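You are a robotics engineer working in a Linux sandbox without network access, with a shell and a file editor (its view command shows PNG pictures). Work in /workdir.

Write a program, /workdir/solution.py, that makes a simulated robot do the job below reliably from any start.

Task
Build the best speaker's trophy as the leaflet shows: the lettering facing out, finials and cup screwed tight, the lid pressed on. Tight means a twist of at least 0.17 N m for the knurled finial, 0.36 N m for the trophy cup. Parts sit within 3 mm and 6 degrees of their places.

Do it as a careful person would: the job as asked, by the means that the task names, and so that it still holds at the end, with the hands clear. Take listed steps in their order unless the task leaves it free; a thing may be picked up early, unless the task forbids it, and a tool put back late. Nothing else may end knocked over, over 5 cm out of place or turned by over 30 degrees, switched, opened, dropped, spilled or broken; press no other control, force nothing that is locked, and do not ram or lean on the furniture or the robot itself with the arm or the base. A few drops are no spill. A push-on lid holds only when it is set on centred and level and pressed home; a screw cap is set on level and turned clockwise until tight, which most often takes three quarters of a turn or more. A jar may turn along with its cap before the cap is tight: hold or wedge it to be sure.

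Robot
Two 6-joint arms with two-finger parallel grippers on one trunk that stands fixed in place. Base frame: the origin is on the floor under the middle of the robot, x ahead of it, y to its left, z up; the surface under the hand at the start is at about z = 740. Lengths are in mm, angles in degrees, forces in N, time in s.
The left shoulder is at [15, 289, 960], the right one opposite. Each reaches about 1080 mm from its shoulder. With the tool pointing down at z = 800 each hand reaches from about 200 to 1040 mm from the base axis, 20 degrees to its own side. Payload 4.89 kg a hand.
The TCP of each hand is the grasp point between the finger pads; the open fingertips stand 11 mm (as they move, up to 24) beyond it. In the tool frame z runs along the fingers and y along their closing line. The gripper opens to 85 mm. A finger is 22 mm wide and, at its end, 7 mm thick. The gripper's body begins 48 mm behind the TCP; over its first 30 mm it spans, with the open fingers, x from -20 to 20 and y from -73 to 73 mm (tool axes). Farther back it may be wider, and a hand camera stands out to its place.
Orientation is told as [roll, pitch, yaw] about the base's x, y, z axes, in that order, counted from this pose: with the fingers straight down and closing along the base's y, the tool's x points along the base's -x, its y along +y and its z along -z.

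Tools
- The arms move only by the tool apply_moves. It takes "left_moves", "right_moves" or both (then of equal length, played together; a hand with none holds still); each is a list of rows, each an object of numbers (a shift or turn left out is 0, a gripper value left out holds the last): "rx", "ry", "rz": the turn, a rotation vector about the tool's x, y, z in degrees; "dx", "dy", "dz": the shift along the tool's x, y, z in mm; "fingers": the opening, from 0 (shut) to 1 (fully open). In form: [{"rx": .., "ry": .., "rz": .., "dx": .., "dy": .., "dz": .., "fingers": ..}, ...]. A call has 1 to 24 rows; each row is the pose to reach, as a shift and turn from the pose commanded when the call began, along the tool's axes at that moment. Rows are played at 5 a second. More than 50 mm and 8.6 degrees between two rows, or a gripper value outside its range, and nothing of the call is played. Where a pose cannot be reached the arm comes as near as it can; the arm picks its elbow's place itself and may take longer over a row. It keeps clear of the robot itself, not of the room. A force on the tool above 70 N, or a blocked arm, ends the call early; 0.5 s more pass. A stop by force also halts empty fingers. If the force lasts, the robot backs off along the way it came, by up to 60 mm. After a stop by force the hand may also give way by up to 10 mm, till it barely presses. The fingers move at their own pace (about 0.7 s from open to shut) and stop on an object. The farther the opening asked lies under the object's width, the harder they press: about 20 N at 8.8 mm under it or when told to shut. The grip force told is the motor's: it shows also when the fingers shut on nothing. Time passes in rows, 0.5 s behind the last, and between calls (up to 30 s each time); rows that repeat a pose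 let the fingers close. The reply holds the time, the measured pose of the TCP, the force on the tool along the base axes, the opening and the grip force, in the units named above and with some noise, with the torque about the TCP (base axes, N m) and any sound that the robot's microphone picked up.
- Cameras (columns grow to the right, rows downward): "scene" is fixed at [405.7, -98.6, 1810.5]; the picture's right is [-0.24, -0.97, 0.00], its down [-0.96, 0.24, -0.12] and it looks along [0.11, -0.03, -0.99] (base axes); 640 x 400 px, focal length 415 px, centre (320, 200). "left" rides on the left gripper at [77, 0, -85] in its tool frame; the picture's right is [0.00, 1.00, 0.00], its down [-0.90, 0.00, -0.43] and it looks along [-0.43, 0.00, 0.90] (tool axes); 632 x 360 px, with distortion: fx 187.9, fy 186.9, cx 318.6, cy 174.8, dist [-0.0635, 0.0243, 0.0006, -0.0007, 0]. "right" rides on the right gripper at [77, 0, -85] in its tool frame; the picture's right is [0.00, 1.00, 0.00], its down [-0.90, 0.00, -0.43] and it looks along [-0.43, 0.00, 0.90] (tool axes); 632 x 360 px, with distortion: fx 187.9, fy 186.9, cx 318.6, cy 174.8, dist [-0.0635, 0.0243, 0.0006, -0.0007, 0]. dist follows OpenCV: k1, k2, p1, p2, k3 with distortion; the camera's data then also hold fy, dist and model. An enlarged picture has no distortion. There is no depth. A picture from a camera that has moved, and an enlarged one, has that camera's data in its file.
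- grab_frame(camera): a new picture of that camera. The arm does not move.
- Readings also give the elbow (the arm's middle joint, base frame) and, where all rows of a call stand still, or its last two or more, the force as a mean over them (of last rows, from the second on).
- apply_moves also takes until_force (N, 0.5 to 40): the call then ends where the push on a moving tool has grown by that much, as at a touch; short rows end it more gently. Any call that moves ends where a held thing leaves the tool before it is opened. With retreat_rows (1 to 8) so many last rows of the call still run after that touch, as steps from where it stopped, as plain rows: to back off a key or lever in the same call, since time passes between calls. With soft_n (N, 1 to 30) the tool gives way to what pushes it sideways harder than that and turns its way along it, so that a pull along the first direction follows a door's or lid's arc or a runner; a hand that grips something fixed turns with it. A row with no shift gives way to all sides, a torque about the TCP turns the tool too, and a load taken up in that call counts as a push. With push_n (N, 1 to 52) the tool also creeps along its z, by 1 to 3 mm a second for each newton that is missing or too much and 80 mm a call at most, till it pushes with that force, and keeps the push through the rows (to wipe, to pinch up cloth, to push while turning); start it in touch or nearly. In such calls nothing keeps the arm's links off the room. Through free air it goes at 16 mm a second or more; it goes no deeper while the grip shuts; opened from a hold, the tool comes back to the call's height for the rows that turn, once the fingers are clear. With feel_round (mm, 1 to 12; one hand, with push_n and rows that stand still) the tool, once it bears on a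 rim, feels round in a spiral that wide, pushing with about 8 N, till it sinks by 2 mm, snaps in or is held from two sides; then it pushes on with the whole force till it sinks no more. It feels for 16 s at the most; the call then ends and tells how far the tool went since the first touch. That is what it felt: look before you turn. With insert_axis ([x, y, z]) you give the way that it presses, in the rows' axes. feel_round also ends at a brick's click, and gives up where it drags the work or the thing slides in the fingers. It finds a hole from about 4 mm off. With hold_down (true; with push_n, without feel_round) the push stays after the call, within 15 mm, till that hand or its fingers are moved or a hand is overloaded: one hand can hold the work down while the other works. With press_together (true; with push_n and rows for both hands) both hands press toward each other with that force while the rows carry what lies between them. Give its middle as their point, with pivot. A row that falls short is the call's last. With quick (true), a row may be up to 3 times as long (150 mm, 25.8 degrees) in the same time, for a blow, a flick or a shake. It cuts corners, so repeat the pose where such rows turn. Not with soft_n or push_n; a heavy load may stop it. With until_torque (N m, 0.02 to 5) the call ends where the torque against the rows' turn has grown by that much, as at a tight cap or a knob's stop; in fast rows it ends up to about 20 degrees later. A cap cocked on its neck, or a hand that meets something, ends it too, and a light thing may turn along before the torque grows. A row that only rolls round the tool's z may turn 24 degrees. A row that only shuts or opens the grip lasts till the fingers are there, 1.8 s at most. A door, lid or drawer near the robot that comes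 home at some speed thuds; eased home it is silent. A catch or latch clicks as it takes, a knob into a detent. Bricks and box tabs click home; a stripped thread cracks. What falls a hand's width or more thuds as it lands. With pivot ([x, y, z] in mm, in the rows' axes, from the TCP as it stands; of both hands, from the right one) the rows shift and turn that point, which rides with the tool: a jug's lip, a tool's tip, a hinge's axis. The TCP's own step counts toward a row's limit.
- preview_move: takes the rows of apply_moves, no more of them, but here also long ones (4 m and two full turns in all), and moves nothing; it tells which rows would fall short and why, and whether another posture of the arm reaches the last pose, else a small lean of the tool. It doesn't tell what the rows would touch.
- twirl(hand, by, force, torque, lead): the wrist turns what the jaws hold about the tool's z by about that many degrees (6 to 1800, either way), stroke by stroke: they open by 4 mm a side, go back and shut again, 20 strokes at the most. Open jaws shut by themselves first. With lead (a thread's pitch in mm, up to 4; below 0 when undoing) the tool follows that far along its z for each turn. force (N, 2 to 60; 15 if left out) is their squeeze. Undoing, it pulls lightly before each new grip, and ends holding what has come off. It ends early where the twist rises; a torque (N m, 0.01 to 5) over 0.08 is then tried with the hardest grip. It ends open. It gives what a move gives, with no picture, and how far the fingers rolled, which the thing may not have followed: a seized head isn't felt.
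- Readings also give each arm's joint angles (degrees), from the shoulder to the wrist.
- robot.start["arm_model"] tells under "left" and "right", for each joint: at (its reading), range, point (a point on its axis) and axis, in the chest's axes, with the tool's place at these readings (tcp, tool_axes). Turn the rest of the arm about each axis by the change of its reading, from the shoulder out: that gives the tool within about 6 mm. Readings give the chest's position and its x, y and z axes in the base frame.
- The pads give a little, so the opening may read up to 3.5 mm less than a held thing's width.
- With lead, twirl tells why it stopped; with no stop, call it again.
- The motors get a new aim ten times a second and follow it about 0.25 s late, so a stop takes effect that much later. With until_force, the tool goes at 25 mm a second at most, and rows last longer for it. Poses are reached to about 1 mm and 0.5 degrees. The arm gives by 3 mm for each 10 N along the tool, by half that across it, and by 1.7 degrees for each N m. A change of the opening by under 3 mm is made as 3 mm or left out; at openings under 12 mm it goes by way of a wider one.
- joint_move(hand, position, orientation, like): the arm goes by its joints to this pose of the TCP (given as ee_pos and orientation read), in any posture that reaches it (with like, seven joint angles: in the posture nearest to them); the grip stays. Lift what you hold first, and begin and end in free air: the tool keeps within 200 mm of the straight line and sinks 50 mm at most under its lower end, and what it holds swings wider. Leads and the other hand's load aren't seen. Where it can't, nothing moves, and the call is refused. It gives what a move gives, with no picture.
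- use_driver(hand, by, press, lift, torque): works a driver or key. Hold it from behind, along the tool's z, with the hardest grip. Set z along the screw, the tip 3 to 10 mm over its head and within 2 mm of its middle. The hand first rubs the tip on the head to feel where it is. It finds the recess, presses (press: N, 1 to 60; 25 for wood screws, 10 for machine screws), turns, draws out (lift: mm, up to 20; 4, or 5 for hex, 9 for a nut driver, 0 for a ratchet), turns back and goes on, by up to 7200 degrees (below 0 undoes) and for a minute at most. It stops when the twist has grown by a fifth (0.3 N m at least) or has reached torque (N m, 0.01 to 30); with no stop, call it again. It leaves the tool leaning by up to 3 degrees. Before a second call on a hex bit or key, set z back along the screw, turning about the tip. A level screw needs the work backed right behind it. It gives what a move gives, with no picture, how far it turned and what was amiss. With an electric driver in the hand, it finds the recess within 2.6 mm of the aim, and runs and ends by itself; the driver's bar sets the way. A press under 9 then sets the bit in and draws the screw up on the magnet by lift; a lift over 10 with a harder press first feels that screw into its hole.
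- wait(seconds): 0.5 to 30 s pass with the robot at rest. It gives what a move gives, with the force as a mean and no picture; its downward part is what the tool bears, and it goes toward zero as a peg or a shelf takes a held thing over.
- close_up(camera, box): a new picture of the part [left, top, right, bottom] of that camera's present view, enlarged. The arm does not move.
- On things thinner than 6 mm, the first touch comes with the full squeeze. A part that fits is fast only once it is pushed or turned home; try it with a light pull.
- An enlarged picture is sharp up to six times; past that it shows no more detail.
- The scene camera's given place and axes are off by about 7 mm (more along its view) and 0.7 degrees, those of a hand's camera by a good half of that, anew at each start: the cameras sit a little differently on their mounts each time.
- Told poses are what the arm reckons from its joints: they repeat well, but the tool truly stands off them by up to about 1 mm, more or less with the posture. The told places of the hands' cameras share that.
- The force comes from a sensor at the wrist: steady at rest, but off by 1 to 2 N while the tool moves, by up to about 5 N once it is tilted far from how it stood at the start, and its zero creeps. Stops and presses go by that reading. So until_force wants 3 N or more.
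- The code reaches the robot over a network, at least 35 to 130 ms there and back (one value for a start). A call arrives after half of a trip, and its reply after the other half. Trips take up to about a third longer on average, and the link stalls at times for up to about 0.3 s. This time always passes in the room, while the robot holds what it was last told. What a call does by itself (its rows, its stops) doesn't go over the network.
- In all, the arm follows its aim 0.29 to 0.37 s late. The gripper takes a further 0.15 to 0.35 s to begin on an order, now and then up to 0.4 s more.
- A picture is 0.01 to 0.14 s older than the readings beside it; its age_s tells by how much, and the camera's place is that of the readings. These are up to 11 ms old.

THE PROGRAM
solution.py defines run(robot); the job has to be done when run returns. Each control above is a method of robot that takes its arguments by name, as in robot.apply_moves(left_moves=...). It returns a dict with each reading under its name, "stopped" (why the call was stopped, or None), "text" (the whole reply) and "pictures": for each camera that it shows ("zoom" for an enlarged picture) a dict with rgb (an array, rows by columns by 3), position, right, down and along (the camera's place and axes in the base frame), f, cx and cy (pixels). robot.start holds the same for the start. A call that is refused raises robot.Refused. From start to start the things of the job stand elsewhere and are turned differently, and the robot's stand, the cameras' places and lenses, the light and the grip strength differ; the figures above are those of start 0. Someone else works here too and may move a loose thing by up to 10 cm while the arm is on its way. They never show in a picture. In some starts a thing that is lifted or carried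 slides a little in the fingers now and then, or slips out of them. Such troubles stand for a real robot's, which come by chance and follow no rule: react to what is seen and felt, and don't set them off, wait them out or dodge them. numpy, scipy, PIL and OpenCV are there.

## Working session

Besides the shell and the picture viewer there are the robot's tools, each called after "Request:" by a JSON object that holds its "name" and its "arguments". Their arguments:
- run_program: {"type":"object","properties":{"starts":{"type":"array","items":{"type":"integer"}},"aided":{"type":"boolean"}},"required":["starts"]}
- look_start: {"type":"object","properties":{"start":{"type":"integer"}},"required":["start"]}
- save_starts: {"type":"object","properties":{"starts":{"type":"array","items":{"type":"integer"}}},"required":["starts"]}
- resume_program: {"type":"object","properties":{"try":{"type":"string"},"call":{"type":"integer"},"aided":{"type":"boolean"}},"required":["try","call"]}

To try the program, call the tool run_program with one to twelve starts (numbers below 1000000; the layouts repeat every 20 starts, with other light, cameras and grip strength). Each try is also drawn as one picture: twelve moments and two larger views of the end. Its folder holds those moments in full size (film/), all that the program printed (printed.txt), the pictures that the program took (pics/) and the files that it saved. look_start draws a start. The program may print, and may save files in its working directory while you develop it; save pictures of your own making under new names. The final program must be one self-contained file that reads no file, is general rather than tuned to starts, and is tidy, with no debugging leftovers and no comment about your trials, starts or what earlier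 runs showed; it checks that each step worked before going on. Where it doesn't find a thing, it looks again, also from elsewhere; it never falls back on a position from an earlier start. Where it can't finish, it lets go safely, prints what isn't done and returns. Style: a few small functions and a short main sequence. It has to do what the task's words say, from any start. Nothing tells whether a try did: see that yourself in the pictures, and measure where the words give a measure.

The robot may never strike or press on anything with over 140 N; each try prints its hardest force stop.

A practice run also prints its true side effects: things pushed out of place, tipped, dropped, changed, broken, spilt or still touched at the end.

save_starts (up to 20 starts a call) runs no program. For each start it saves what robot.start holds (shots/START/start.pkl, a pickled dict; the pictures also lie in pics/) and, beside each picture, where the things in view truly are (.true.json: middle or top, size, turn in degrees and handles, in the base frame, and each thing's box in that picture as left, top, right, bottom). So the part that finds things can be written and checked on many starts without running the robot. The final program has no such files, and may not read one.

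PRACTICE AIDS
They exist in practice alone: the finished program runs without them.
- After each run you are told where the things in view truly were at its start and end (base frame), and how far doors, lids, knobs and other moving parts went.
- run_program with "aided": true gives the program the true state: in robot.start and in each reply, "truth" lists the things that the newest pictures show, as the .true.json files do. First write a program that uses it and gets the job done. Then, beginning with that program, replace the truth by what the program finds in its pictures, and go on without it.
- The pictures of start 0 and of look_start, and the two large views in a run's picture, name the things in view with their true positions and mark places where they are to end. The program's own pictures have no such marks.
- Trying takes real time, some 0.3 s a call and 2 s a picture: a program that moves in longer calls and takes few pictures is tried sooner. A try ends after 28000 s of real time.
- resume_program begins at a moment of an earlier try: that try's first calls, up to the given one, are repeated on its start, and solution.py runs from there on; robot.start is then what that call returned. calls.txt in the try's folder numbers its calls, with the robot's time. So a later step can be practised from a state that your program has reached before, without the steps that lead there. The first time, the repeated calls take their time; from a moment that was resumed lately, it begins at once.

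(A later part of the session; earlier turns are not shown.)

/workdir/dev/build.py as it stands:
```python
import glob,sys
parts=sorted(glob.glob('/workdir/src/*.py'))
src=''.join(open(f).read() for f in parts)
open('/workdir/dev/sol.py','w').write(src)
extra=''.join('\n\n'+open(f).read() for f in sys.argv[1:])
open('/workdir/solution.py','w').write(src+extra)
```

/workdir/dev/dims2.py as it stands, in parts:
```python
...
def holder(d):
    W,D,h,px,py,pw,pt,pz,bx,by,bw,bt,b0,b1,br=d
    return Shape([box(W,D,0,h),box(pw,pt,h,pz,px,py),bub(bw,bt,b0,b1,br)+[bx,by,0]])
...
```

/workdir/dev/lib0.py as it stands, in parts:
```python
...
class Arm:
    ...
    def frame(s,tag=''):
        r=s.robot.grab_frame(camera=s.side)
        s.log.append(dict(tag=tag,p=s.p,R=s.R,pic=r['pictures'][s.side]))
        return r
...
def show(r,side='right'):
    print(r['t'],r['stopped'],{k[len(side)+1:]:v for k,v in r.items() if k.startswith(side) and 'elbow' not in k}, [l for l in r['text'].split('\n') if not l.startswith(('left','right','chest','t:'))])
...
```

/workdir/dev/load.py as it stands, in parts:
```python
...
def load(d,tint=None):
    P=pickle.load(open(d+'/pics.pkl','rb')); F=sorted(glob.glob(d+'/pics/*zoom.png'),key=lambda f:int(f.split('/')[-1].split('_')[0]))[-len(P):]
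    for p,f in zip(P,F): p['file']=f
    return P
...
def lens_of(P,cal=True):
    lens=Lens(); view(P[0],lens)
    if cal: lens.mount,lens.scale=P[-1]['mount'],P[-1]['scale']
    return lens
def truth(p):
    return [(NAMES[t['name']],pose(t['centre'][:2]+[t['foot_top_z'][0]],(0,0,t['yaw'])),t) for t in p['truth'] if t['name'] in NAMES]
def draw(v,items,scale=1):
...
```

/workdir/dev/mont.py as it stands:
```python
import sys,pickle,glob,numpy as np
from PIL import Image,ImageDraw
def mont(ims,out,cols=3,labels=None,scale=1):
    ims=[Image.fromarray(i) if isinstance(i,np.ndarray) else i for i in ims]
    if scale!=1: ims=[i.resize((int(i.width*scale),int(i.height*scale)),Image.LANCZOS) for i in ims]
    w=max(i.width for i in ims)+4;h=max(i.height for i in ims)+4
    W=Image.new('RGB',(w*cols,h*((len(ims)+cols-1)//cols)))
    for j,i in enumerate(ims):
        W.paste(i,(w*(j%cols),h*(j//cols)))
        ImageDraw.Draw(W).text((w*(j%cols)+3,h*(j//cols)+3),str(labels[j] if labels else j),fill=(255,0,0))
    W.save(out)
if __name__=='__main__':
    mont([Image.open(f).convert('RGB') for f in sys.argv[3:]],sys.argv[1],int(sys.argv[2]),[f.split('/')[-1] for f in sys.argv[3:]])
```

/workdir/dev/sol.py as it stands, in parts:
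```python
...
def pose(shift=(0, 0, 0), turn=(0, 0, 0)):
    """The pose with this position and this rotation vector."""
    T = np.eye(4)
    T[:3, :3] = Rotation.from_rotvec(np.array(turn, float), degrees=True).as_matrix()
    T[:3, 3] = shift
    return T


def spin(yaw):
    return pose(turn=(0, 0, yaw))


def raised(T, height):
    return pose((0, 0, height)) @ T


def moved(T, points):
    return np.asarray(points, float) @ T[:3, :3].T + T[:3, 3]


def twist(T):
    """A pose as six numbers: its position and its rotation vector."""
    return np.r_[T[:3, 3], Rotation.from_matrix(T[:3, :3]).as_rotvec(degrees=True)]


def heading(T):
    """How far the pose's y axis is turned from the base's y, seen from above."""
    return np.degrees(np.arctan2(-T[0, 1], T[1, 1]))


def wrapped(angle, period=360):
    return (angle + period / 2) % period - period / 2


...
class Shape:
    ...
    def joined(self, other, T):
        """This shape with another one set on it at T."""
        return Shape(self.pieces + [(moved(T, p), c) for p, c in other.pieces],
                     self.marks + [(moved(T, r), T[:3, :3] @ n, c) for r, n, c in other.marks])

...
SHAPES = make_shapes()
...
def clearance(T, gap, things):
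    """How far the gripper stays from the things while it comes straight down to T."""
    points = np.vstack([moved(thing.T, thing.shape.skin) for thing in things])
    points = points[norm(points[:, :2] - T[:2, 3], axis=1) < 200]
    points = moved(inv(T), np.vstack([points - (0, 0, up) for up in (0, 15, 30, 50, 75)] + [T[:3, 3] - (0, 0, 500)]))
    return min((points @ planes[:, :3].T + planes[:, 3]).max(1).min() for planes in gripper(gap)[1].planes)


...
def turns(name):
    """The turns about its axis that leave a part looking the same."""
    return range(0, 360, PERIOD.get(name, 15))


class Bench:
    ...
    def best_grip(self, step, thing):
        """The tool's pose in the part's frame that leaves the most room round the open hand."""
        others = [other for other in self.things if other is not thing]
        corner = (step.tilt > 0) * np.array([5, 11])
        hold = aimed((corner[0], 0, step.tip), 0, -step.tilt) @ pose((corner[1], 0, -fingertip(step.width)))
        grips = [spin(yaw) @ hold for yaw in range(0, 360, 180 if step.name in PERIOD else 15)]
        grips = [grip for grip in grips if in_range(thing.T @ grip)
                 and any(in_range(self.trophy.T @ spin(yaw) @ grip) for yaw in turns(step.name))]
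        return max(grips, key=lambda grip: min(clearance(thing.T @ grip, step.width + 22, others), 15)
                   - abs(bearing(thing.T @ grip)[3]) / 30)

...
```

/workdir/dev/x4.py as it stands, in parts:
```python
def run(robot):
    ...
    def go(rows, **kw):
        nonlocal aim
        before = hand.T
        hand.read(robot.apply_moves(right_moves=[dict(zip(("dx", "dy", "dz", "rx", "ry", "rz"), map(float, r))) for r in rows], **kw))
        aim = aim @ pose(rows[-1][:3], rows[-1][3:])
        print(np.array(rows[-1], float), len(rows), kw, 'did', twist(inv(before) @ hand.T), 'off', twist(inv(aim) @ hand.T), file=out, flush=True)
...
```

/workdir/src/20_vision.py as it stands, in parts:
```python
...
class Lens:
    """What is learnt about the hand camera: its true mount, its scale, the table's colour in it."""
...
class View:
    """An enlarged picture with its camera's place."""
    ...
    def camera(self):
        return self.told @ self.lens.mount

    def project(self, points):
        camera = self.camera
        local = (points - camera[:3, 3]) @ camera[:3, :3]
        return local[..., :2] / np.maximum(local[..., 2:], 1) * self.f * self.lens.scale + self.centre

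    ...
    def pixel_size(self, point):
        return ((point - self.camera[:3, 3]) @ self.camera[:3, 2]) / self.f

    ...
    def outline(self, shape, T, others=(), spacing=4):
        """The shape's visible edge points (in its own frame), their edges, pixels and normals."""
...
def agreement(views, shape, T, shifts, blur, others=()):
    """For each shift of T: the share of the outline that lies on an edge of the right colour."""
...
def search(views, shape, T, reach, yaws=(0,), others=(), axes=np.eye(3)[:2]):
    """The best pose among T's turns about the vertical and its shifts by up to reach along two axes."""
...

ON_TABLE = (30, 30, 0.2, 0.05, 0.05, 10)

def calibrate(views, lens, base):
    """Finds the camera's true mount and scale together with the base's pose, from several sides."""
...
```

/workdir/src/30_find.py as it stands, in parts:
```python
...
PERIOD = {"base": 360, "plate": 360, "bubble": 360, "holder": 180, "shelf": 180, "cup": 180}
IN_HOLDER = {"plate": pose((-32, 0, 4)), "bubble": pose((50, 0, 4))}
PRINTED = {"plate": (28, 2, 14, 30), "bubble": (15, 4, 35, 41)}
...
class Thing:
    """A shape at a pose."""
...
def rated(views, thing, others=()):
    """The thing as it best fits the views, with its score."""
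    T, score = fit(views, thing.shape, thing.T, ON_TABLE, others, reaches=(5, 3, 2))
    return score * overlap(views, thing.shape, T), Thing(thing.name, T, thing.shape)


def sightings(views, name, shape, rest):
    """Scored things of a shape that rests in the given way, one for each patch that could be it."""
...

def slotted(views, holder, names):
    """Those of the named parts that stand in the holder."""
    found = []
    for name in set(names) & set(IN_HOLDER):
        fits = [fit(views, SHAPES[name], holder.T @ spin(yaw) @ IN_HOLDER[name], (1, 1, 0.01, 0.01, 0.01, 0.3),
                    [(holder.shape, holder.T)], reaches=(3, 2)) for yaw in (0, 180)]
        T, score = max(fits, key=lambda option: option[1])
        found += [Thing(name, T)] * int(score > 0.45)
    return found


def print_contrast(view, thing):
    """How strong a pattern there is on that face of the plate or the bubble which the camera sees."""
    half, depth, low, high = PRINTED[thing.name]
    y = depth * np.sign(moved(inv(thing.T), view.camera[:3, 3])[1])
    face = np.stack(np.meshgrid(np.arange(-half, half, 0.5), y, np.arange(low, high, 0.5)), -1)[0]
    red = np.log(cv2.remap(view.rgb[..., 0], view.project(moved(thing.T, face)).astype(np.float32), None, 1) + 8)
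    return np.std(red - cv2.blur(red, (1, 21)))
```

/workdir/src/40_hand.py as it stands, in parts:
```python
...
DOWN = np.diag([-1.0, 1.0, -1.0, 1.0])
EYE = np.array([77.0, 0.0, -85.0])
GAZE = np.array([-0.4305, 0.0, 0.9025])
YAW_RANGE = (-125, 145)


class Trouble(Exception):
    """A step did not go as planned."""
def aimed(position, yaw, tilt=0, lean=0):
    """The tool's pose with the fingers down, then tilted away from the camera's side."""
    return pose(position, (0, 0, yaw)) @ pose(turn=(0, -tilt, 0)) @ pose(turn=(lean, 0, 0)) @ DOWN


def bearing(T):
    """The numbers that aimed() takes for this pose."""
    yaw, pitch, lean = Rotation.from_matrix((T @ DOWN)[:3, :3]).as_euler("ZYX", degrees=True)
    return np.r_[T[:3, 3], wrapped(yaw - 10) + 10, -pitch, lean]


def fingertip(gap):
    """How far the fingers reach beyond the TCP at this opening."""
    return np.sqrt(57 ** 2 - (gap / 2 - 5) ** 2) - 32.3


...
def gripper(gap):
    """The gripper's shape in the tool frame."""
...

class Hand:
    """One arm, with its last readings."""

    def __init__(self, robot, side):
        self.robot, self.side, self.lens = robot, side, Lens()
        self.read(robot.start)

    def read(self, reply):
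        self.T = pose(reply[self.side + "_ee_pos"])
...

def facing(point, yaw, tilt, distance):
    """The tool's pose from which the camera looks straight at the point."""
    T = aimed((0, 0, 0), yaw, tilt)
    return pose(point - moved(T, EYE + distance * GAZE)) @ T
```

```bash
cd /workdir && export OMP_NUM_THREADS=1 && python - <<'E'
p='src/30_find.py'; s=open(p).read()
a=s.index('def slotted('); b=s.index('def print_contrast')
s=s[:a]+'''def slotted(views, holder, names):
    """Those of the named parts that stand in the holder, whichever way round it is."""
    ways = [{name: fit(views, SHAPES[name], holder.T @ spin(yaw) @ place, (1, 1, 0.01, 0.01, 0.01, 0.3),
                       [(holder.shape, holder.T)], reaches=(3, 2))
             for name, place in IN_HOLDER.items() if name in names} for yaw in (0, 180)]
    best = max(ways, key=lambda way: sum(score for _, score in way.values()))
    return [Thing(name, T) for name, (T, score) in best.items() if score > 0.4]


'''+s[b:]
open(p,'w').write(s)
p='src/40_hand.py'; s=open(p).read()
a=s.index('class Hand:')
s=s[:a].replace("YAW_RANGE = (-125, 145)","YAW_RANGE = (-125, 145)\nROLL_LIMIT = 171\nSLACK = np.array([0.5, 0.5, 0.5, 0.35, 0.35, 0.35])")+'''def facing(point, yaw, tilt, distance):
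    """The tool's pose from which the camera looks straight at the point."""
    T = aimed((0, 0, 0), yaw, tilt)
    return pose(point - moved(T, EYE + distance * GAZE)) @ T


def in_range(T):
    return YAW_RANGE[0] <= bearing(T)[3] <= YAW_RANGE[1]


class Hand:
    """One arm: its last readings, its pose T, and its aim, which the joints follow with some slack."""

    def __init__(self, robot, side):
        self.robot, self.side, self.lens = robot, side, Lens()
        self.read(robot.start)

    def read(self, reply, aim=None):
        turn = Rotation.from_euler("xyz", reply[self.side + "_orientation"], degrees=True)
        self.T = pose(reply[self.side + "_ee_pos"], turn.as_rotvec(degrees=True)) @ DOWN
        off = np.zeros(6) if aim is None else np.clip(twist(inv(self.T) @ aim), -SLACK, SLACK)
        self.aim = self.T @ pose(off[:3], off[3:])
        self.gap, self.roll = reply[self.side + "_finger_gap"], reply[self.side + "_joint angles"][-1]
        self.stopped, self.told = reply["stopped"], reply["text"]

    def play(self, poses, gap=None, **guards):
        """Goes through the poses, one to a row; tells whether it got through without a stop."""
        for first in range(0, len(poses), 24):
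            batch = poses[first:first + 24]
            rows = [dict(zip(("dx", "dy", "dz", "rx", "ry", "rz"), twist(inv(self.aim) @ T).round(3).tolist()))
                    for T in batch]
            if gap is not None:
                rows[0]["fingers"] = gap / 85
            self.read(self.robot.apply_moves(**{self.side + "_moves": rows}, **guards), batch[-1])
            if self.stopped or (norm(self.T[:3, 3] - batch[-1][:3, 3]) > 8 and "push_n" not in guards):
                return False
        return True

    def move(self, *stations, step=40, gap=None, **guards):
        """Goes straight from station to station, at a step that may be given for each."""
        poses, here = [], bearing(self.aim)
        for there, length in zip(map(bearing, stations), np.broadcast_to(step, len(stations))):
            count = int(np.ceil(max(norm((there - here)[:3]) / length, norm((there - here)[3:]) / 6.5) - 0.01))
            poses += [aimed(at[:3], *at[3:]) for at in np.linspace(here, there, count + 1)[1:]]
            here = there
        return self.play(poses + [stations[-1]] * 2, gap, **guards)

    def open_to(self, gap):
        self.play([self.aim] * 2, gap)

    def turn(self, angle, gap, start=None, **guards):
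        """Sets the fingers, goes to the start and rolls about the tool's z; tells how far it rolled."""
        before, start = self.roll, self.aim if start is None else start
        angles = np.linspace(0, angle, int(abs(angle) / 23) + 2)
        self.play([self.aim] + [start @ spin(part) for part in angles], gap, **guards)
        return self.roll - before

    def picture(self, box):
        reply = self.robot.close_up(camera=self.side, box=[int(side) for side in box])
        return View(reply["pictures"]["zoom"], self.lens)

    def look(self, point, span):
        """An enlarged picture round the point, about span high there."""
        ray = moved(inv(self.T), point) - EYE
        depth = max(ray @ GAZE, 30)
        slant = np.array([ray[1], ray @ np.cross(GAZE, (0, 1, 0))]) / depth
        half = np.clip(span * 94 / depth, 31, 150) * np.array([1.755, 1])
        middle = np.clip((318.6, 174.8) + 187.5 * slant * (1 - 0.05 * min(slant @ slant, 1)), half, (632, 360) - half)
        return self.picture(np.r_[middle - half, middle + half])
'''
open(p,'w').write(s)
E
cat > src/50_job.py <<'E'


# ---------------------------------------------------------------- the bench

# A part meets its place `entry` above it and comes to rest `proud` above it until it is screwed or pressed home.
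# It is held across `width`, with the fingertips at the height `tip` and the tool tilted by `tilt`.
Part = namedtuple("Part", "entry proud width tip tilt")
PARTS = {
    "plate": Part(9, 0, 4, 14, 0),
    "bubble": Part(12, 0, 8, 20, 0),
    "foot": Part(104, 0, 40, 1.3, 28),
    "column": Part(94, 0, 30, 32, 0),
    "shelf": Part(26, 0, 52, 1.5, 0),
    "finial": Part(14, 6, 25, 3, 0),
    "riser": Part(33, 0, 34, 3, 0),
    "cup": Part(11, 3, 53, 30, 0),
    "lid": Part(7, 3.5, 21, 17, 0),
}
LEAFLET = [
    ("plate", (0, -33, 31)), ("bubble", (0, 12, 16)), ("foot", (-55, 12, 28)), ("foot", (55, 12, 28)),
    ("column", (-55, 12, 38)), ("column", (55, 12, 38)), ("shelf", (0, 12, 106)), ("finial", (-55, 12, 118)),
    ("finial", (55, 12, 118)), ("riser", (0, 12, 118)), ("cup", (0, 12, 140)), ("lid", (0, 12, 191.5)),
]
LOOKOUTS = [(aimed((465, -120, 1200), 0, 5), (128, 10, 508, 224))] + [
    (facing(np.array([x, y, 760]), 0, tilt, 520), (208, 104, 428, 228))
    for x, y, tilt in ((440, -340, -20), (690, -340, -5), (690, 50, -5), (440, 50, -20))]
CUP_LEAD = 10
SEEN = 0.5


def clearance(T, gap, things):
    """How far the gripper stays from the things while it comes straight down to T."""
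    points = np.vstack([moved(thing.T, thing.shape.skin) for thing in things])
    points = points[norm(points[:, :2] - T[:2, 3], axis=1) < 200]
    points = moved(inv(T), np.vstack([points - (0, 0, up) for up in (0, 15, 30, 50, 75)] + [T[:3, 3] - (0, 0, 500)]))
    return min((points @ planes[:, :3].T + planes[:, 3]).max(1).min() for planes in gripper(gap)[1].planes)


def turns(name):
    """The turns about its axis that leave a part looking the same."""
    return range(0, 360, PERIOD.get(name, 15))


class Bench:
    """The hand and what is known of the things before it. The load's pose is in the tool frame."""

    def __init__(self, hand):
        self.hand, self.table, self.todo = hand, 740.0, list(LEAFLET)
        self.things, self.trophy, self.load, self.source = [], None, None, None

    def around(self, thing):
        """What may hide parts of the thing from the camera."""
        hand = self.hand
        others = [(other.shape, other.T) for other in self.things if other is not thing]
        if self.load not in (None, thing):
            others.append((self.load.shape, hand.T @ self.load.T))
        return others + [(gripper(round(hand.gap))[0], hand.T)]

    def aloft(self, T):
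        """T, raised until the hand and its load are over the top of everything."""
        top = max([self.table + 135] + [thing.points[:, 2].max() for thing in self.things])
        low = min([T[2, 3] - 30] + ([moved(T, self.load.points)[:, 2].min()] if self.load else []))
        return raised(T, max(top + 25 - low, 0))

    def travel(self, T, gap=None):
        if not self.hand.move(self.aloft(self.hand.aim), self.aloft(T), T, step=(40, 40, 25), gap=gap):
            raise Trouble(f"the arm did not get through: {self.hand.stopped}")

    def overlook(self):
        for T, box in LOOKOUTS:
            self.travel(T)
            yield self.hand.picture(box)

    def find_base(self):
        """Finds the base and looks at it from all sides, which sets the camera right."""
        hand, shape = self.hand, SHAPES["base"]
        for view in self.overlook():
            for base in best_apart(sightings([view], "base", shape, pose((0, 0, self.table))), ["base"]):
                point, views = moved(base.T, (0, 0, 50)), []
                for side in ((-110, 0, 270), (-55, -25, 270), (0, 20, 310), (0, -30, 270), (65, 15, 310), (130, 0, 270)):
                    self.travel(facing(point, *side))
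                    views.append(hand.look(point, 200))
                base.T = calibrate(views, hand.lens, base.T)
                if min(agreement([view], shape, base.T, np.zeros((1, 3)), 2) for view in views) > SEEN:
                    self.things, self.trophy, self.table = [base], base, base.T[2, 3]
                    return
                hand.lens.mount, hand.lens.scale = np.eye(4), 1.0
        raise Trouble("the base was not found")

    def survey(self):
        """Finds the trophy, the holder and the parts that are still to go on."""
        views = list(self.overlook())
        wanted = ["base", "holder"] + [name for name, _ in self.todo]
        shapes = dict(SHAPES, base=self.trophy.shape)
        found = [sighting for name in set(wanted) - set(IN_HOLDER)
                 for sighting in sightings(views, name, shapes[name], pose((0, 0, self.table)))]
        things = best_apart(found + [rated(views, self.trophy)], wanted)
        for thing in things:
            if thing.name == "base":
                self.trophy.T = thing.T
            if thing.name == "holder":
                things += slotted(views, thing, wanted)
        self.things = [self.trophy] + [thing for thing in things if thing.name != "base"]

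    def sight(self, thing, reach, view=None):
        """Looks at a thing closely and corrects its pose, if it is seen within reach of it."""
        views = [view or self.hand.look(thing.middle, 2 * (thing.shape.radius + reach))]
        others = self.around(thing)
        T = search(views, thing.shape, thing.T, reach, others=others) if reach else thing.T
        T, score = fit(views, thing.shape, T, ON_TABLE, others)
        if score > SEEN:
            thing.T = T
        return score > SEEN

    def read_face(self, thing):
        """Looks at a face of the plate or the bubble and notes which side is the printed one."""
        poses = [facing(thing.middle, heading(thing.T) + side, 25, 270) for side in (90, -90)]
        self.travel(min(poses, key=lambda T: abs(bearing(T)[3])))
        view = self.hand.look(thing.middle, 90)
        if not self.sight(thing, 8, view):
            raise Trouble(f"the {thing.name} is not where it was")
        if (print_contrast(view, thing) > 0.15) != (moved(inv(thing.T), view.camera[:3, 3])[1] < 0):
            thing.T = thing.T @ spin(180)

    def best_grip(self, thing):
        """The tool's pose in the part's frame that leaves the most room round the open hand."""
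        part, others = PARTS[thing.name], [other for other in self.things if other is not thing]
        ahead, corner = (3.5, 11) if part.tilt else (0, 0)
        hold = aimed((ahead, 0, part.tip), 0, -part.tilt) @ pose((corner, 0, -fingertip(part.width)))
        grips = [spin(yaw) @ hold for yaw in range(0, 360, 180 if thing.name in PERIOD else 15)]
        grips = [grip for grip in grips if in_range(thing.T @ grip)
                 and any(in_range(self.trophy.T @ spin(yaw) @ grip) for yaw in turns(thing.name))]
        return max(grips, key=lambda grip: min(clearance(thing.T @ grip, part.width + 22, others), 15)
                   - abs(bearing(thing.T @ grip)[3]) / 30)

    def best_place(self, position):
        """The load's pose on the base that leaves the most room round the hand."""
        name, grip = self.load.name, inv(self.load.T)
        places = [pose(position, (0, 0, yaw + CUP_LEAD * (name == "cup"))) for yaw in turns(name)]

        def merit(place):
            T = self.trophy.T @ place @ grip
            room = min(clearance(T, PARTS[name].width + 14, self.things), 12)
            return 100 * in_range(T) + room - abs(bearing(T)[3] - 140 * (name == "finial")) / 40

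        return max(places, key=merit)

    def pick(self, name):
        """Takes up a part of this name."""
        hand, part = self.hand, PARTS[name]
        thing = next((thing for thing in self.things if thing.name == name), None)
        if thing is None:
            raise Trouble(f"no {name} was found")
        if name in PRINTED:
            self.read_face(thing)
        grip = self.best_grip(thing)
        self.travel(raised(thing.T @ grip, 45 if name in PRINTED else 85 - part.tip), part.width + 22)
        if not self.sight(thing, 0 if name in PRINTED else 20):
            raise Trouble(f"the {name} is not where it was")
        T = thing.T @ grip
        if not hand.move(raised(T, hand.aim[2, 3] - T[2, 3] - 5), raised(T, 4), T, step=(5, 5, 2), until_force=6):
            raise Trouble(f"the hand met something on its way down to the {name}")
        hand.open_to(0)
        if abs(hand.gap - part.width) > min(4, part.width / 3):
            raise Trouble(f"the fingers missed the {name}")
        self.things.remove(thing)
        self.load, self.source = Thing(name, inv(grip)), thing.T
        hand.move(raised(hand.aim, 20), step=10)
        self.look_in_hand(1.5)

    def holds(self):
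        if self.load and self.hand.gap < 0.6 * PARTS[self.load.name].width:
            self.load = None
        return self.load is not None

    def look_in_hand(self, doubt):
        """Measures how the load sits in the fingers: within doubt of how it did, or slid along them."""
        if not self.holds():
            raise Trouble("the part slipped out of the fingers")
        hand, shape = self.hand, self.load.shape
        T, others, level = hand.T @ self.load.T, self.around(self.load), spin(heading(hand.T))
        views = [hand.look(moved(T, shape.middle) - (0, 0, 8), 1.6 * shape.radius + 40)]
        still, still_score = fit(views, shape, T, (doubt, doubt, 0.01, 0.01, 0.01, doubt / 5), others, level)
        slid = search(views, shape, raised(T, -10), 16, others=others, axes=level[:3, 1:3].T * [[doubt / 10], [1]])
        along = 0.01 if self.load.name in PRINTED else 2
        slid, slid_score = fit(views, shape, slid, (along, doubt, 3, 0.01, 0.01, 0.01), others, level)
        self.load.T = inv(hand.T) @ (slid if slid_score > still_score + 0.05 else still)

    def lower(self, place, entry):
        """Lowers the load into its place, feeling for the way if it catches; tells how much too high it is."""
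        hand, T = self.hand, place @ inv(self.load.T)
        heights = (entry + 8, entry + 2, max(entry - 5, 0), min(max(entry - 5, 0), 4), 0)
        hand.move(*[raised(T, height) for height in heights], step=(5, 3, 1.5, 5, 1.5), until_force=6)
        if self.holds() and hand.T[2, 3] - T[2, 3] > 2.5:
            hand.play([hand.aim] * 2, push_n=10, feel_round=4, insert_axis=(-hand.T[2, :3]).round(3).tolist())
        if not self.holds():
            raise Trouble("the part slipped out of the fingers")
        return hand.T[2, 3] - T[2, 3]

    def put(self, position):
        """Sets the load on the trophy; gives its pose on the base."""
        hand, part = self.hand, PARTS[self.load.name]
        point = (position[0] / 2, 0, 0.7 * position[2])
        for _ in range(3):
            place = self.best_place(position)
            hover = raised(place, part.entry + (14 if part.tilt else 25)) @ inv(self.load.T)
            self.travel(self.aloft(self.trophy.T @ hover))
            self.look_in_hand(0.01)
            if not self.sight(self.trophy, 6, hand.look(moved(self.trophy.T, point), 190)):
                self.survey()
                continue
            hand.move(self.trophy.T @ raised(place, part.entry + (14 if part.tilt else 25)) @ inv(self.load.T), step=20)
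            self.look_in_hand(0.01)
            self.sight(self.trophy, 0, hand.look(moved(self.trophy.T, point), 190))
            if self.lower(self.trophy.T @ raised(place, part.proud), part.entry - part.proud) < 3.5:
                return place
            hand.move(raised(hand.aim, part.entry + 15), step=5, until_force=15)
        raise Trouble(f"the {self.load.name} did not go into its place")

    def let_go(self):
        """Opens the fingers and lifts them clear."""
        hand = self.hand
        hand.open_to(min(hand.gap + 14, 85))
        self.load = None
        hand.move(raised(hand.aim, 50), step=20)

    def put_back(self):
        """Empties the hand: a part that it still holds goes back to where it came from."""
        if self.holds():
            entry = 12 * (self.load.name in IN_HOLDER)
            try:
                self.travel(raised(self.source @ inv(self.load.T), entry + 35))
                self.look_in_hand(0.01)
                self.lower(self.source, entry)
            except Trouble as trouble:
                print(f"While putting a part back: {trouble}.")
        self.let_go()

    def check(self, name, place):
        """Makes sure by sight that the part is in its place, and counts it to the trophy."""
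        thing = Thing(name, self.trophy.T @ place)
        for side in (None, -90, -150, -30):
            if side:
                T = facing(thing.middle, heading(self.trophy.T) - side, 15, 290)
                self.travel(T if in_range(T) else facing(thing.middle, side + 90, 15, 290))
            view = self.hand.look(thing.middle, 2 * thing.shape.radius + 30)
            T, score = fit([view], thing.shape, thing.T, (1, 1, 0.01, 0.01, 0.01, 1), self.around(thing))
            if score > SEEN and norm(T[:3, 3] - thing.T[:3, 3]) < 2.5:
                self.trophy.shape = self.trophy.shape.joined(thing.shape, place)
                return
        raise Trouble(f"the {name} is not seen in its place")
E
cat > src/60_main.py <<'E'


# ---------------------------------------------------------------- the job

# A thread is tight after about so many turns; the fingers go back by `stroke`, opened to `gap`.
Thread = namedtuple("Thread", "turns stroke gap torque")
THREADS = {"finial": Thread(6, 340, 36, 0.25), "cup": Thread(3, 180, 85, 0.5)}


def wind(hand, thread, angle, **guards):
    """Turns what stands between the fingers, stroke by stroke, until it stops; tells how far it went."""
    way, turned, height = np.sign(angle), 0, hand.T[2, 3]
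    while True:
        turned += hand.turn(way * min(ROLL_LIMIT - way * hand.roll, abs(angle - turned)), 0, push_n=3, **guards)
        if hand.stopped or abs(angle - turned) < 20:
            return turned
        hand.turn(-way * thread.stroke, thread.gap, raised(hand.T, height - turned / 360 - hand.T[2, 3]))
        if hand.stopped:
            raise Trouble(f"the open fingers met something: {hand.stopped}")


def screw(hand, thread):
    """Screws the part in the fingers down and tightens it with the hardest grip."""
    turned = 0
    for _ in range(4):
        turned += wind(hand, thread, 360 * (thread.turns + 2), until_torque=0.28 * thread.torque)
        if not hand.stopped:
            raise Trouble("the thread did not take")
        if turned > 180 * thread.turns:
            hand.read(hand.robot.twirl(hand=hand.side, by=30, force=25, torque=thread.torque, lead=1), hand.aim)
            if "rose to the torque" in hand.told:
                return
    wind(hand, thread, -turned - 90)
    raise Trouble("the thread jammed")


def press(hand):
    """Presses the lid down, harder and harder, until it snaps home."""
    for force in (8, 16, 24, 32, 40, 50):
        hand.play([hand.aim] * 5, push_n=force)
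        if "heard: snap" in hand.told:
            hand.move(raised(hand.T, 0.5), step=3)
            return
    raise Trouble("the lid did not snap home")


def mount(bench, name, position):
    """One step of the leaflet; after any trouble it looks round anew and tries again."""
    for _ in range(5):
        try:
            bench.pick(name)
            place = bench.put(position)
            if name in THREADS:
                screw(bench.hand, THREADS[name])
            if name == "lid":
                press(bench.hand)
            bench.let_go()
            bench.check(name, place @ spin(-CUP_LEAD * (name == "cup")))
            return
        except Trouble as trouble:
            print(f"Trying the {name} again: {trouble}.")
            bench.put_back()
            bench.survey()
    raise Trouble(f"the {name} could not be mounted")


def run(robot):
    bench = Bench(Hand(robot, "right"))
    try:
        Hand(robot, "left").move(aimed((380, 470, 1100), 0))
        bench.find_base()
        bench.survey()
        while bench.todo:
            mount(bench, *bench.todo[0])
            bench.todo.pop(0)
        print("The trophy is built.")
    except (Trouble, robot.Refused) as trouble:
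        print(f"Stopped: {trouble}. Not done: {', '.join(name for name, _ in bench.todo)}.")
        bench.put_back()
    bench.hand.move(raised(bench.aloft(bench.hand.aim), 30))
E
cat > dev/dbg.py <<'E'
import pickle, time, traceback, re, sys
np.set_printoptions(precision=2, suppress=True, linewidth=200)
LOG = open('log.txt', 'w')
PICS = []
NAMES = {'trophy base':'base','plate holder':'holder','column foot':'foot','trophy column':'column','marble shelf':'shelf','short riser':'riser','knurled finial':'finial','trophy cup':'cup','trophy lid':'lid','engraved plate':'plate','speech bubble':'bubble'}
def log(*a):
    print(*a, file=LOG, flush=True)
def draw(view, items, name):
    im = np.clip(view.rgb, 0, 255).astype(np.uint8).copy()
    for shape, T, col in items:
        for u, v in view.outline(shape, T, (), 5)[2]:
            im[int(round(v)), int(round(u))] = col
    cv2.imwrite(name, im[..., ::-1])
_fit = fit
def fit(views, shape, T, spread, others=(), axes=np.eye(4), reaches=(8, 5, 3, 2, 2)):
    R, score = _fit(views, shape, T, spread, others, axes, reaches)
    fr = sys._getframe(1); who = fr.f_code.co_name
    if who in ('sight', 'look_in_hand', 'check'):
        name = next((n for n, s in SHAPES.items() if s is shape), 'trophy')
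        T0 = fr.f_locals['thing'].T if who != 'look_in_hand' else fr.f_locals['T']
        tag = who if who != 'look_in_hand' else ('slid' if spread[2] > 1 else 'still')
        draw(views[0], [(shape, R, (255, 0, 255))], f'n{len(PICS) - 1:03d}_{tag}_{name}.jpg')
        A = axes[:3, :3].T
        log('  #', len(PICS) - 1, tag, name, '%.2f' % score, 'd', (A @ (moved(R, shape.middle) - moved(T0, shape.middle))).round(1), 'yaw %.1f' % wrapped(heading(R) - heading(T0)))
    return R, score
_read = Hand.read
def read(self, reply, aim=None):
    _read(self, reply, aim)
    extra = [l for l in reply['text'].split('\n') if not l.startswith(('left', 'right', 'chest', 't:', 'force stops')) and l.strip() and 'truth' not in l and 'stops so far' not in l]
    text = ' | '.join(extra).replace('(right hand): ', '').replace('the force on the tool changed by as much as was asked', 'TOUCH')
    text = re.sub(r'; the commanded pose [^|]*', '', text)
    log('t%.1f' % reply['t'], sys._getframe(2).f_code.co_name[:5], ' '.join('%.1f' % v for v in bearing(self.T)), 'g%.1f/%.0f' % (self.gap, reply[self.side + '_gripper_force']), 'F', ' '.join('%.1f' % v for v in reply[self.side + '_contact_force']), 'Q', ' '.join('%.2f' % v for v in reply[self.side + '_ft_torque']), 'j%.0f' % self.roll, ('!! ' + text[:500]) if text else '')
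Hand.read = read
def picture(self, box):
    reply = self.robot.close_up(camera=self.side, box=[int(side) for side in box])
    p = reply['pictures']['zoom']
    PICS.append(dict(pic={k: v for k, v in p.items() if k != 'rgb'}, n=len(PICS), T=self.T, gap=self.gap, truth=reply.get('truth'), t=reply.get('t'), mount=self.lens.mount, scale=self.lens.scale))
    pickle.dump(PICS, open('pics.pkl', 'wb'))
    return View(p, self.lens)
Hand.picture = picture
def traced(owner, name, show=lambda *a: ''):
    old = getattr(owner, name) if owner else globals()[name]
    def new(*a, **k):
        try:
            r = old(*a, **k)
        except Trouble as e:
            if name in ('pick', 'put', 'screw', 'press', 'check', 'find_base', 'stand_up'): log('  # TROUBLE in', name, e)
            raise
        log('  #', name, show(r, *a))
        return r
    setattr(owner, name, new) if owner else globals().__setitem__(name, new)
traced(Bench, 'find_base', lambda r, b: (twist(b.hand.lens.mount), round(b.hand.lens.scale, 4), twist(b.trophy.T)))
traced(Bench, 'survey', lambda r, b: ' '.join('%s(%.0f,%.0f)' % (t.name, *t.middle[:2]) + '!' * int(t.T[2, 2] < .9) for t in b.things))
traced(Bench, 'lower', lambda r, *a: '%.1f' % r)
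traced(None, 'print_contrast', lambda r, *a: '%.2f' % r)
traced(None, 'wind', lambda r, *a: '%.0f' % r)
for _n in ('pick', 'put', 'check'): traced(Bench, _n)
for _n in ('screw', 'press'): traced(None, _n)
_mount = mount
def mount(bench, name, position):
    log('=====', name, position)
    pickle.dump(dict(things=[(t.name, t.T) for t in bench.things], lens=bench.hand.lens.__dict__, table=bench.table, left=len(bench.todo)), open(f'state{12 - len(bench.todo)}.pkl', 'wb'))
    return _mount(bench, name, position)
_best_apart = best_apart
def best_apart(found, wanted):
    found = list(found); r = _best_apart(found, wanted)
    log('  # scores', ' '.join('%s%.2f' % (t.name[:3], s) + '*' * any(t is k for k in r) for s, t in sorted(found, key=lambda f: -f[0]) if s > 0.3 and (any(t is k for k in r) or not any(t.name == k.name and norm(t.middle - k.middle) < 8 for k in r))))
    return r
E
python dev/build.py dev/dbg.py && cat > dev/t4.py <<'E'
from load import *
for s in range(20,26):
    P=load(f'runs/009_start{s}'); lens=lens_of(P); row=''
    for p in P[1:]:
        for n,T,t in truth(p):
            if n in PRINTED and t['tilt']<3 and norm(T[:3,3]-p['T'][:3,3])>100:
                v=view(p,lens); e=moved(inv(T),v.camera[:3,3])-SHAPES[n].middle
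                px=v.project(moved(T,SHAPES[n].points))
                if abs(e[1])/norm(e)>0.35 and (px>0).all() and (px<(632,357)).all():
                    T,sc=fit([v],SHAPES[n],T,(1,1,.1,.01,.01,.5))
                    row+=' %s%s%.2f(%.1f)'%(n[0],'F' if e[1]<0 else 'B',print_contrast(v,Thing(n,T)),v.pixel_size(T[:3,3]))
    print(s,row)
E
python dev/t4.py
```

```text
20  pF0.20(1.1) bF0.16(1.1) pF0.19(1.1) bF0.11(1.1) pF0.34(0.8) bF0.24(0.8) pF0.34(0.7) pF0.10(2.2) bF0.06(2.2) pF0.21(1.1) bF0.15(1.1) pF0.19(1.1) bF0.12(1.1) pF0.11(2.2) bF0.06(2.2) pF0.21(1.0) bF0.15(1.1) pF0.19(1.1) bF0.13(1.1) pF0.11(2.2) bF0.05(2.2) pF0.21(1.1) bF0.17(1.1) pF0.18(1.1) bF0.12(1.1)
21  bF0.12(1.0) pF0.38(0.7) pF0.43(0.8) bF0.39(0.8) pF0.39(0.8) bF0.34(0.7)
22  pF0.32(0.9) bF0.34(0.9) pF0.39(0.7) pF0.14(2.0) bF0.06(2.0) pF0.13(2.0) bF0.05(2.0) pF0.13(2.0) bF0.05(2.0)
23  pF0.25(0.7) pF0.30(0.8) bF0.32(0.8) pF0.21(0.8) bF0.25(0.7) bF0.26(0.5) bF0.22(0.7)
24  pF0.36(0.9) bF0.34(0.9) pF0.27(0.8) bF0.33(0.7)
25  pF0.24(1.0) bF0.16(1.0) pF0.35(0.9) bF0.37(0.9) pF0.44(0.7) pB0.24(0.4) pB0.24(0.7)
```

```bash
cd /workdir && grep -v '^  # n0' runs/010_start20/log.txt | cut -c1-260 | sed -n '88,95p;175,190p'
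```

```text
  # turned 2004 z 886.4
t499.6 652.2 -197.9 887.0 179.5 0.1 -0.1 g35.7/0 F 0.0 0.4 0.2 Q -0.06 0.01 -0.01 j-171 
t503.8 652.0 -198.1 886.6 35.4 0.1 0.0 g24.9/32 F 0.7 0.2 0.3 Q -0.04 0.03 -0.09 j-27 !! stopped in row 8 the torque grew by the amount asked
  # turned 2148 z 886.6
t504.9 652.0 -198.1 886.6 36.2 0.1 -0.1 g24.9/32 F 0.2 0.8 0.0 Q -0.16 -0.01 0.00 j-28 
t521.5 652.0 -198.1 886.5 29.6 -0.0 -0.1 g37.7/0 F 0.5 -0.1 0.3 Q 0.02 0.09 -0.02 j-21 !! fingers rolled: 48.0 | strokes: 2 | stopped: the twist at the wrist rose to the torque asked for
t522.5 652.0 -198.1 886.5 29.6 -0.0 -0.1 g37.7/0 F 0.6 0.1 0.4 Q -0.01 0.09 -0.01 j-21 
t523.6 652.0 -198.1 886.5 29.6 -0.0 -0.1 g37.7/0 F 0.2 0.2 0.5 Q -0.02 0.04 -0.02 j-21 
t678.8 642.7 -143.3 977.5 -5.5 0.1 0.1 g20.0/32 F 0.0 -0.2 4.8 Q 0.02 0.03 -0.02 j19 
t680.6 643.2 -143.1 977.4 -5.5 0.2 0.1 g20.0/32 F -0.4 -0.4 9.2 Q 0.03 0.06 -0.02 j19 
t682.4 643.1 -143.1 977.3 -5.5 0.4 0.2 g20.0/32 F 0.1 0.1 14.9 Q -0.02 0.09 -0.02 j19 
t684.2 642.9 -143.1 976.3 -5.4 0.4 0.1 g20.0/32 F -3.7 -1.7 19.4 Q -0.01 0.08 -0.02 j19 !! heard: snap
t686.0 643.4 -143.2 974.0 -5.4 0.7 0.3 g20.0/32 F -2.0 -1.1 27.3 Q -0.01 0.06 -0.01 j19 
t687.8 643.7 -143.1 970.8 -5.4 0.8 0.3 g20.0/32 F -4.5 -1.7 39.3 Q -0.04 0.16 0.00 j19 
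t689.6 643.7 -143.2 970.6 -5.5 0.8 0.2 g20.0/32 F -5.8 -2.3 47.6 Q -0.11 0.28 -0.01 j19 
t690.6 643.7 -143.2 970.6 -5.5 0.8 0.2 g20.0/32 F -3.7 -1.5 35.5 Q -0.05 0.17 0.00 j19 
t693.3 643.7 -143.1 970.7 -5.5 0.8 0.2 g36.5/0 F 0.4 0.0 0.8 Q 0.00 0.08 -0.02 j19 
t694.4 643.7 -143.1 970.7 -5.5 0.8 0.2 g36.5/0 F 0.5 0.2 0.6 Q -0.03 0.08 -0.02 j19 
t695.6 643.7 -143.3 1013.8 -5.4 0.4 0.0 g36.5/0 F 0.3 0.4 0.0 Q -0.04 0.06 -0.03 j19 
t697.8 644.0 -144.1 1074.0 -5.4 -0.0 0.1 g85.3/0 F 0.0 0.2 0.1 Q -0.02 0.01 -0.04 j19 
t701.0 601.4 15.7 1049.1 -79.9 25.1 0.1 g85.3/0 F -0.2 -0.8 0.7 Q 0.17 -0.02 0.02 j118 
t702.1 601.5 15.7 1049.2 -79.8 25.1 0.1 g85.3/0 F -0.4 -0.8 0.6 Q 0.15 -0.04 0.02 j118 
t705.5 467.4 -145.4 1048.9 -0.2 25.0 0.3 g85.3/0 F 1.6 -0.2 -0.7 Q 0.00 0.16 -0.01 j21 
t706.6 467.3 -145.4 1048.7 -0.3 25.0 0.3 g85.3/0 F 1.2 -0.2 -0.5 Q -0.01 0.12 -0.01 j21 
```

```bash
cd /workdir && export OMP_NUM_THREADS=1 && cat > dev/ed.py <<'E'
def sub(path, *pairs):
    p='/workdir/src/'+path; s=open(p).read()
    for a,b in zip(pairs[::2],pairs[1::2]):
        assert s.count(a)==1,(s.count(a),a)
        s=s.replace(a,b)
    open(p,'w').write(s)
def between(path,a,b,new):
    p='/workdir/src/'+path; s=open(p).read()
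    i=s.index(a); j=s.index(b,i) if b else len(s)
    open(p,'w').write(s[:i]+new+s[j:])
E
python - <<'E'
import sys; sys.path.insert(0,'dev')
from ed import *
sub('20_vision.py',"ON_TABLE = (30, 30, 0.2, 0.05, 0.05, 10)","ON_TABLE = (30, 30, 0.05, 0.005, 0.005, 10)")
sub('40_hand.py','''        self.gap, self.roll = reply[self.side + "_finger_gap"], reply[self.side + "_joint angles"][-1]
''','''        self.gap, (self.pan, *_, self.roll) = reply[self.side + "_finger_gap"], reply[self.side + "_joint angles"]
''','''        poses, here = [], bearing(self.aim)
        for there, length in zip(map(bearing, stations), np.broadcast_to(step, len(stations))):
''','''        poses, here = [], bearing(self.aim)
        here[3] += 360 * round((self.pan - self.roll - here[3]) / 360)
        for there, length in zip(map(bearing, stations), np.broadcast_to(step, len(stations))):
            if abs(wrapped(there[3] - here[3])) < 5:
                there[3] = here[3] + wrapped(there[3] - here[3])
''')
sub('50_job.py','"finial": Part(14, 6, 25, 3, 0)','"finial": Part(14, 6, 25, 4, 0)',
'''        poses = [facing(thing.middle, heading(thing.T) + side, 25, 270) for side in (90, -90)]
        self.travel(min(poses, key=lambda T: abs(bearing(T)[3])))
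        view = self.hand.look(thing.middle, 90)
''','''        view = self.look_from(thing, wrapped(heading(thing.T) + 90, 180))
''','''    def read_face(''','''    def look_from(self, thing, yaw):
        """A slanting look at the thing along this heading."""
        self.travel(self.aloft(facing(thing.middle, np.clip(wrapped(yaw), *YAW_RANGE), 15, 300)))
        return self.hand.look(thing.middle, 2 * thing.shape.radius + 30)

    def read_face(''','''        for side in (None, -90, -150, -30):
            if side:
                T = facing(thing.middle, heading(self.trophy.T) - side, 15, 290)
                self.travel(T if in_range(T) else facing(thing.middle, side + 90, 15, 290))
            view = self.hand.look(thing.middle, 2 * thing.shape.radius + 30)
''','''        for side in (None, 90, 150, 30):
            view = (self.look_from(thing, heading(self.trophy.T) + side) if side
                    else self.hand.look(thing.middle, 2 * thing.shape.radius + 30))
''','''        for thing in things:
            if thing.name == "base":
                self.trophy.T = thing.T
            if thing.name == "holder":
                things += slotted(views, thing, wanted)
        self.things = [self.trophy] + [thing for thing in things if thing.name != "base"]
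''','''        self.things = [self.trophy] + [thing for thing in things if thing.name != "base"]
        for thing in things:
            if thing.name == "base":
                self.trophy.T = thing.T
            if thing.name == "holder":
                self.things += slotted(views, thing, wanted)
''','''            raise Trouble(f"the fingers missed the {name}")''','''            hand.open_to(part.width + 22)
            raise Trouble(f"the fingers missed the {name}")''',
'''        hand.open_to(min(hand.gap + 14, 85))
        self.load = None
''','''        if self.load:
            hand.open_to(PARTS[self.load.name].width + 14)
        self.load = None
''')
sub('60_main.py',"height - turned / 360 - hand.T[2, 3]","height - turned / 360 - hand.T[2, 3] + 0.7",
"hand.move(raised(hand.T, 0.5), step=3)","hand.move(raised(hand.aim, 0.3 * force), step=3)",
"""        except Trouble as trouble:
            print(f"Trying""","""        except (Trouble, bench.hand.robot.Refused) as trouble:
            print(f"Trying""")
E
python dev/build.py && cat > dev/dry.py <<'E'
import json,sol
from load import *
class Fake:
    class Refused(Exception): pass
    def __init__(s):
        s.T={'right':aimed((559,-377,1066),0),'left':aimed((550,110,1053),0)}; s.gap=85; s.yaw=0; s.t=0; s.width=0; s.turned=0; s.low=0; s.start=s.reply(); s.maxroll=0
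    def reply(s,stopped=None,text=''):
        r=dict(stopped=stopped,text=text)
        for k,T in s.T.items():
            j1=np.degrees(np.arctan2(T[1,3]+289,T[0,3]-15))
            r.update({k+'_ee_pos':T[:3,3],k+'_orientation':Rotation.from_matrix((T@DOWN)[:3,:3]).as_euler('xyz',degrees=True),k+'_finger_gap':s.gap,k+'_joint angles':[j1,0,j1-s.yaw] if k=='right' else [0,0,0]})
        return r
    def apply_moves(s,**k):
        side='right' if 'right_moves' in k else 'left'; T0=last=s.T[side]; assert len(k[side+'_moves'])<=24
        for r in k[side+'_moves']:
            T=T0@pose([r[a] for a in('dx','dy','dz')],[r[a] for a in('rx','ry','rz')]); d=twist(inv(last)@T)
            assert norm(d[:3])<50 and (norm(d[3:])<8.6 or norm(d[:5])<0.05 and abs(d[5])<=24),d
            if side=='right':
                dy=wrapped(heading(T)-heading(last)); s.yaw+=dy
                if 'fingers' in r: s.gap=max(r['fingers']*85,s.width)
                if 'until_torque' in k:
                    s.turned-=dy
                    if s.turned>s.need: s.T[side]=T; s.turned=0; return s.reply('torque')
            last=s.T[side]=T; s.t+=.2; s.maxroll=max(s.maxroll,abs(s.reply()['right_joint angles'][-1]))
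        s.t+=.8
        return s.reply(text='heard: snap')
    def twirl(s,**k): return s.reply(text='rose to the torque')
def layout(n):
    th={}
    for c in ('scene','left','right'):
        for t in json.load(open(f'shots/{n}/pics/000_{c}.true.json'))['things']:
            if t['name'] in NAMES: th[t['name'],tuple(t['centre'])]=Thing(NAMES[t['name']],pose(t['centre'][:2]+[t['foot_top_z'][0]],(0,0,t['yaw'])))
    return list(th.values())
Bench.sight=lambda *a:True; Bench.look_in_hand=lambda *a:None; Hand.look=lambda *a:None; Bench.read_face=lambda *a:None
def check(s,name,place): s.trophy.shape=s.trophy.shape.joined(SHAPES[name],place)
Bench.check=check
bg,bp=Bench.best_grip,Bench.best_place
def g(s,th):
    r=bg(s,th); global row; row+=' %s %.0f'%(th.name[:3],min(clearance(th.T@r,PARTS[th.name].width+22,[o for o in s.things if o is not th]),99)); return r
def p(s,pos):
    r=bp(s,pos); global row; row+='/%.0f'%min(99,clearance(s.trophy.T@r@inv(s.load.T),PARTS[s.load.name].width+14,s.things)); return r
Bench.best_grip,Bench.best_place=g,p
for n in map(int,sys.argv[1:]):
    R=Fake(); b=Bench(Hand(R,'right')); b.things=layout(n); b.trophy=[t for t in b.things if t.name=='base'][0]; row=''; t0=time.time()
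    for name,pos in LEAFLET:
        if not any(t.name==name for t in b.things): row+=' MISSING '+name; continue
        R.width=PARTS[name].width; R.need=2149 if name=='finial' else 1079
        mount(b,name,pos)
    print(n,row,'t%.0f j%.0f cpu%.0f'%(R.t,R.maxroll,time.time()-t0),flush=True)
E
(python dev/dry.py 0 1 2 3 4 5 6 7 8 9 > tmp/d1.txt 2>&1 &); timeout 500 python dev/dry.py 10 11 12 13 14 15 16 17 18 19; sleep 5; cat tmp/d1.txt
```

```text
10  pla 2/7 bub 9/8 foo 23/3 foo 19/3 col 68/10 col 99/11 she 80/30 fin 36/5 fin 21/5 ris 14/5 cup 82/30 lid 29/12 t453 j171 cpu16
11  pla 2/7 bub 9/8 foo 19/3 foo 17/3 col 74/10 col 79/11 she 99/30 fin 23/5 fin 16/5 ris 30/5 cup 8/31 lid 99/12 t452 j171 cpu17
12  pla 2/7 bub 9/8 foo 19/3 foo 17/3 col 22/10 col 33/11 she 99/30 fin 25/5 fin 73/5 ris 15/5 cup 46/31 lid 43/12 t461 j171 cpu17
13  pla 2/7 bub 9/8 foo 11/4 foo 33/4 col 33/10 col 99/11 she 80/30 fin 27/5 fin -4/5 ris 37/5 cup 60/31 lid 47/12 t480 j171 cpu16
14  pla 2/7 bub 9/8 foo 39/2 foo 68/3 col 55/10 col 38/11 she 92/30 fin 56/5 fin 16/5 ris 24/5 cup 85/31 lid 92/12 t449 j171 cpu16
15  pla 2/7 bub 9/8 foo 29/3 foo 16/3 col 27/10 col 99/11 she 66/30 fin 46/5 fin 29/5 ris 99/5 cup 40/31 lid 99/12 t456 j171 cpu17
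16  pla 2/7 bub 6/8 foo 28/3 foo 15/3 col 15/10 col 25/11 she 51/30 fin 15/5 fin 15/5 ris 44/5 cup 53/31 lid 9/12 t455 j171 cpu17
17  pla 2/7 bub 9/8 foo 9/3 foo 41/3 col 21/10 col 15/11 she 79/30 fin 55/5 fin 34/5 ris 47/5 cup 33/31 lid 99/12 t450 j171 cpu18
18  pla 2/7 bub 9/8 foo 30/4 foo 19/2 col 32/10 col 54/11 she 99/30 fin 28/5 fin 99/5 ris 30/5 cup 18/30 lid 99/12 t461 j171 cpu16
19  pla 2/7 bub 9/8 foo 37/3 foo 99/4 col 32/10 col 40/11 she 99/30 fin 28/5 fin 40/5 ris 77/5 cup 79/31 lid 99/12 t471 j171 cpu16
0  pla 2/7 bub 9/8 foo 21/3 foo 28/3 col 74/10 col 58/11 she 56/30 fin 24/5 fin 37/5 ris 15/5 cup 90/30 lid 29/12 t450 j171 cpu17
1  pla 2/7 bub 9/8 foo 35/4 foo 30/2 col 42/10 col 20/11 she 75/30 fin 25/5 fin 20/5 ris 28/5 cup 64/31 lid 56/12 t466 j171 cpu18
2  pla 2/7 bub 9/8 foo 17/3 foo 17/4 col 45/10 col 15/11 she 19/30 fin 21/5 fin 47/5 ris 40/5 cup 30/31 lid 99/12 t442 j171 cpu16
3  pla 2/7 bub 9/8 foo 17/3 foo 16/4 col 23/10 col 99/11 she 46/30 fin 31/5 fin 86/5 ris 1/5 cup 20/30 lid 99/12 t472 j171 cpu16
4  pla 2/7 bub 9/8 foo 12/4 foo 20/2 col 35/10 col 71/11 she 27/30 fin 63/5 fin 48/5 ris 21/5 cup 66/30 lid 70/12 t449 j171 cpu16
5  pla 2/7 bub 9/8 foo 15/4 foo 24/2 col 38/10 col 99/11 she 61/29 fin 17/5 fin 53/5 ris 58/5 cup 63/31 lid 97/12 t450 j171 cpu16
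6  pla 2/7 bub 9/8 foo 34/3 foo 40/3 col 20/10 col 27/11 she 99/30 fin 58/5 fin 34/5 ris 6/5 cup 58/30 lid 62/12 t451 j171 cpu17
7  pla 2/7 bub 9/8 foo 35/3 foo 18/3 col 61/10 col 99/11 she 78/30 fin 27/5 fin 68/5 ris 47/5 cup 18/30 lid 16/12 t452 j171 cpu16
8  pla 2/7 bub 9/8 foo 18/3 foo 20/4 col 83/10 col 20/11 she 80/31 fin -4/5 fin 5/5 ris 54/5 cup 88/31 lid 84/12 t474 j171 cpu18
9  pla 2/7 bub 9/8 foo 15/4 foo 63/2 col 47/10 col 99/11 she 70/30 fin 14/5 fin 38/5 ris 25/5 cup 78/30 lid 21/12 t448 j171 cpu16
```

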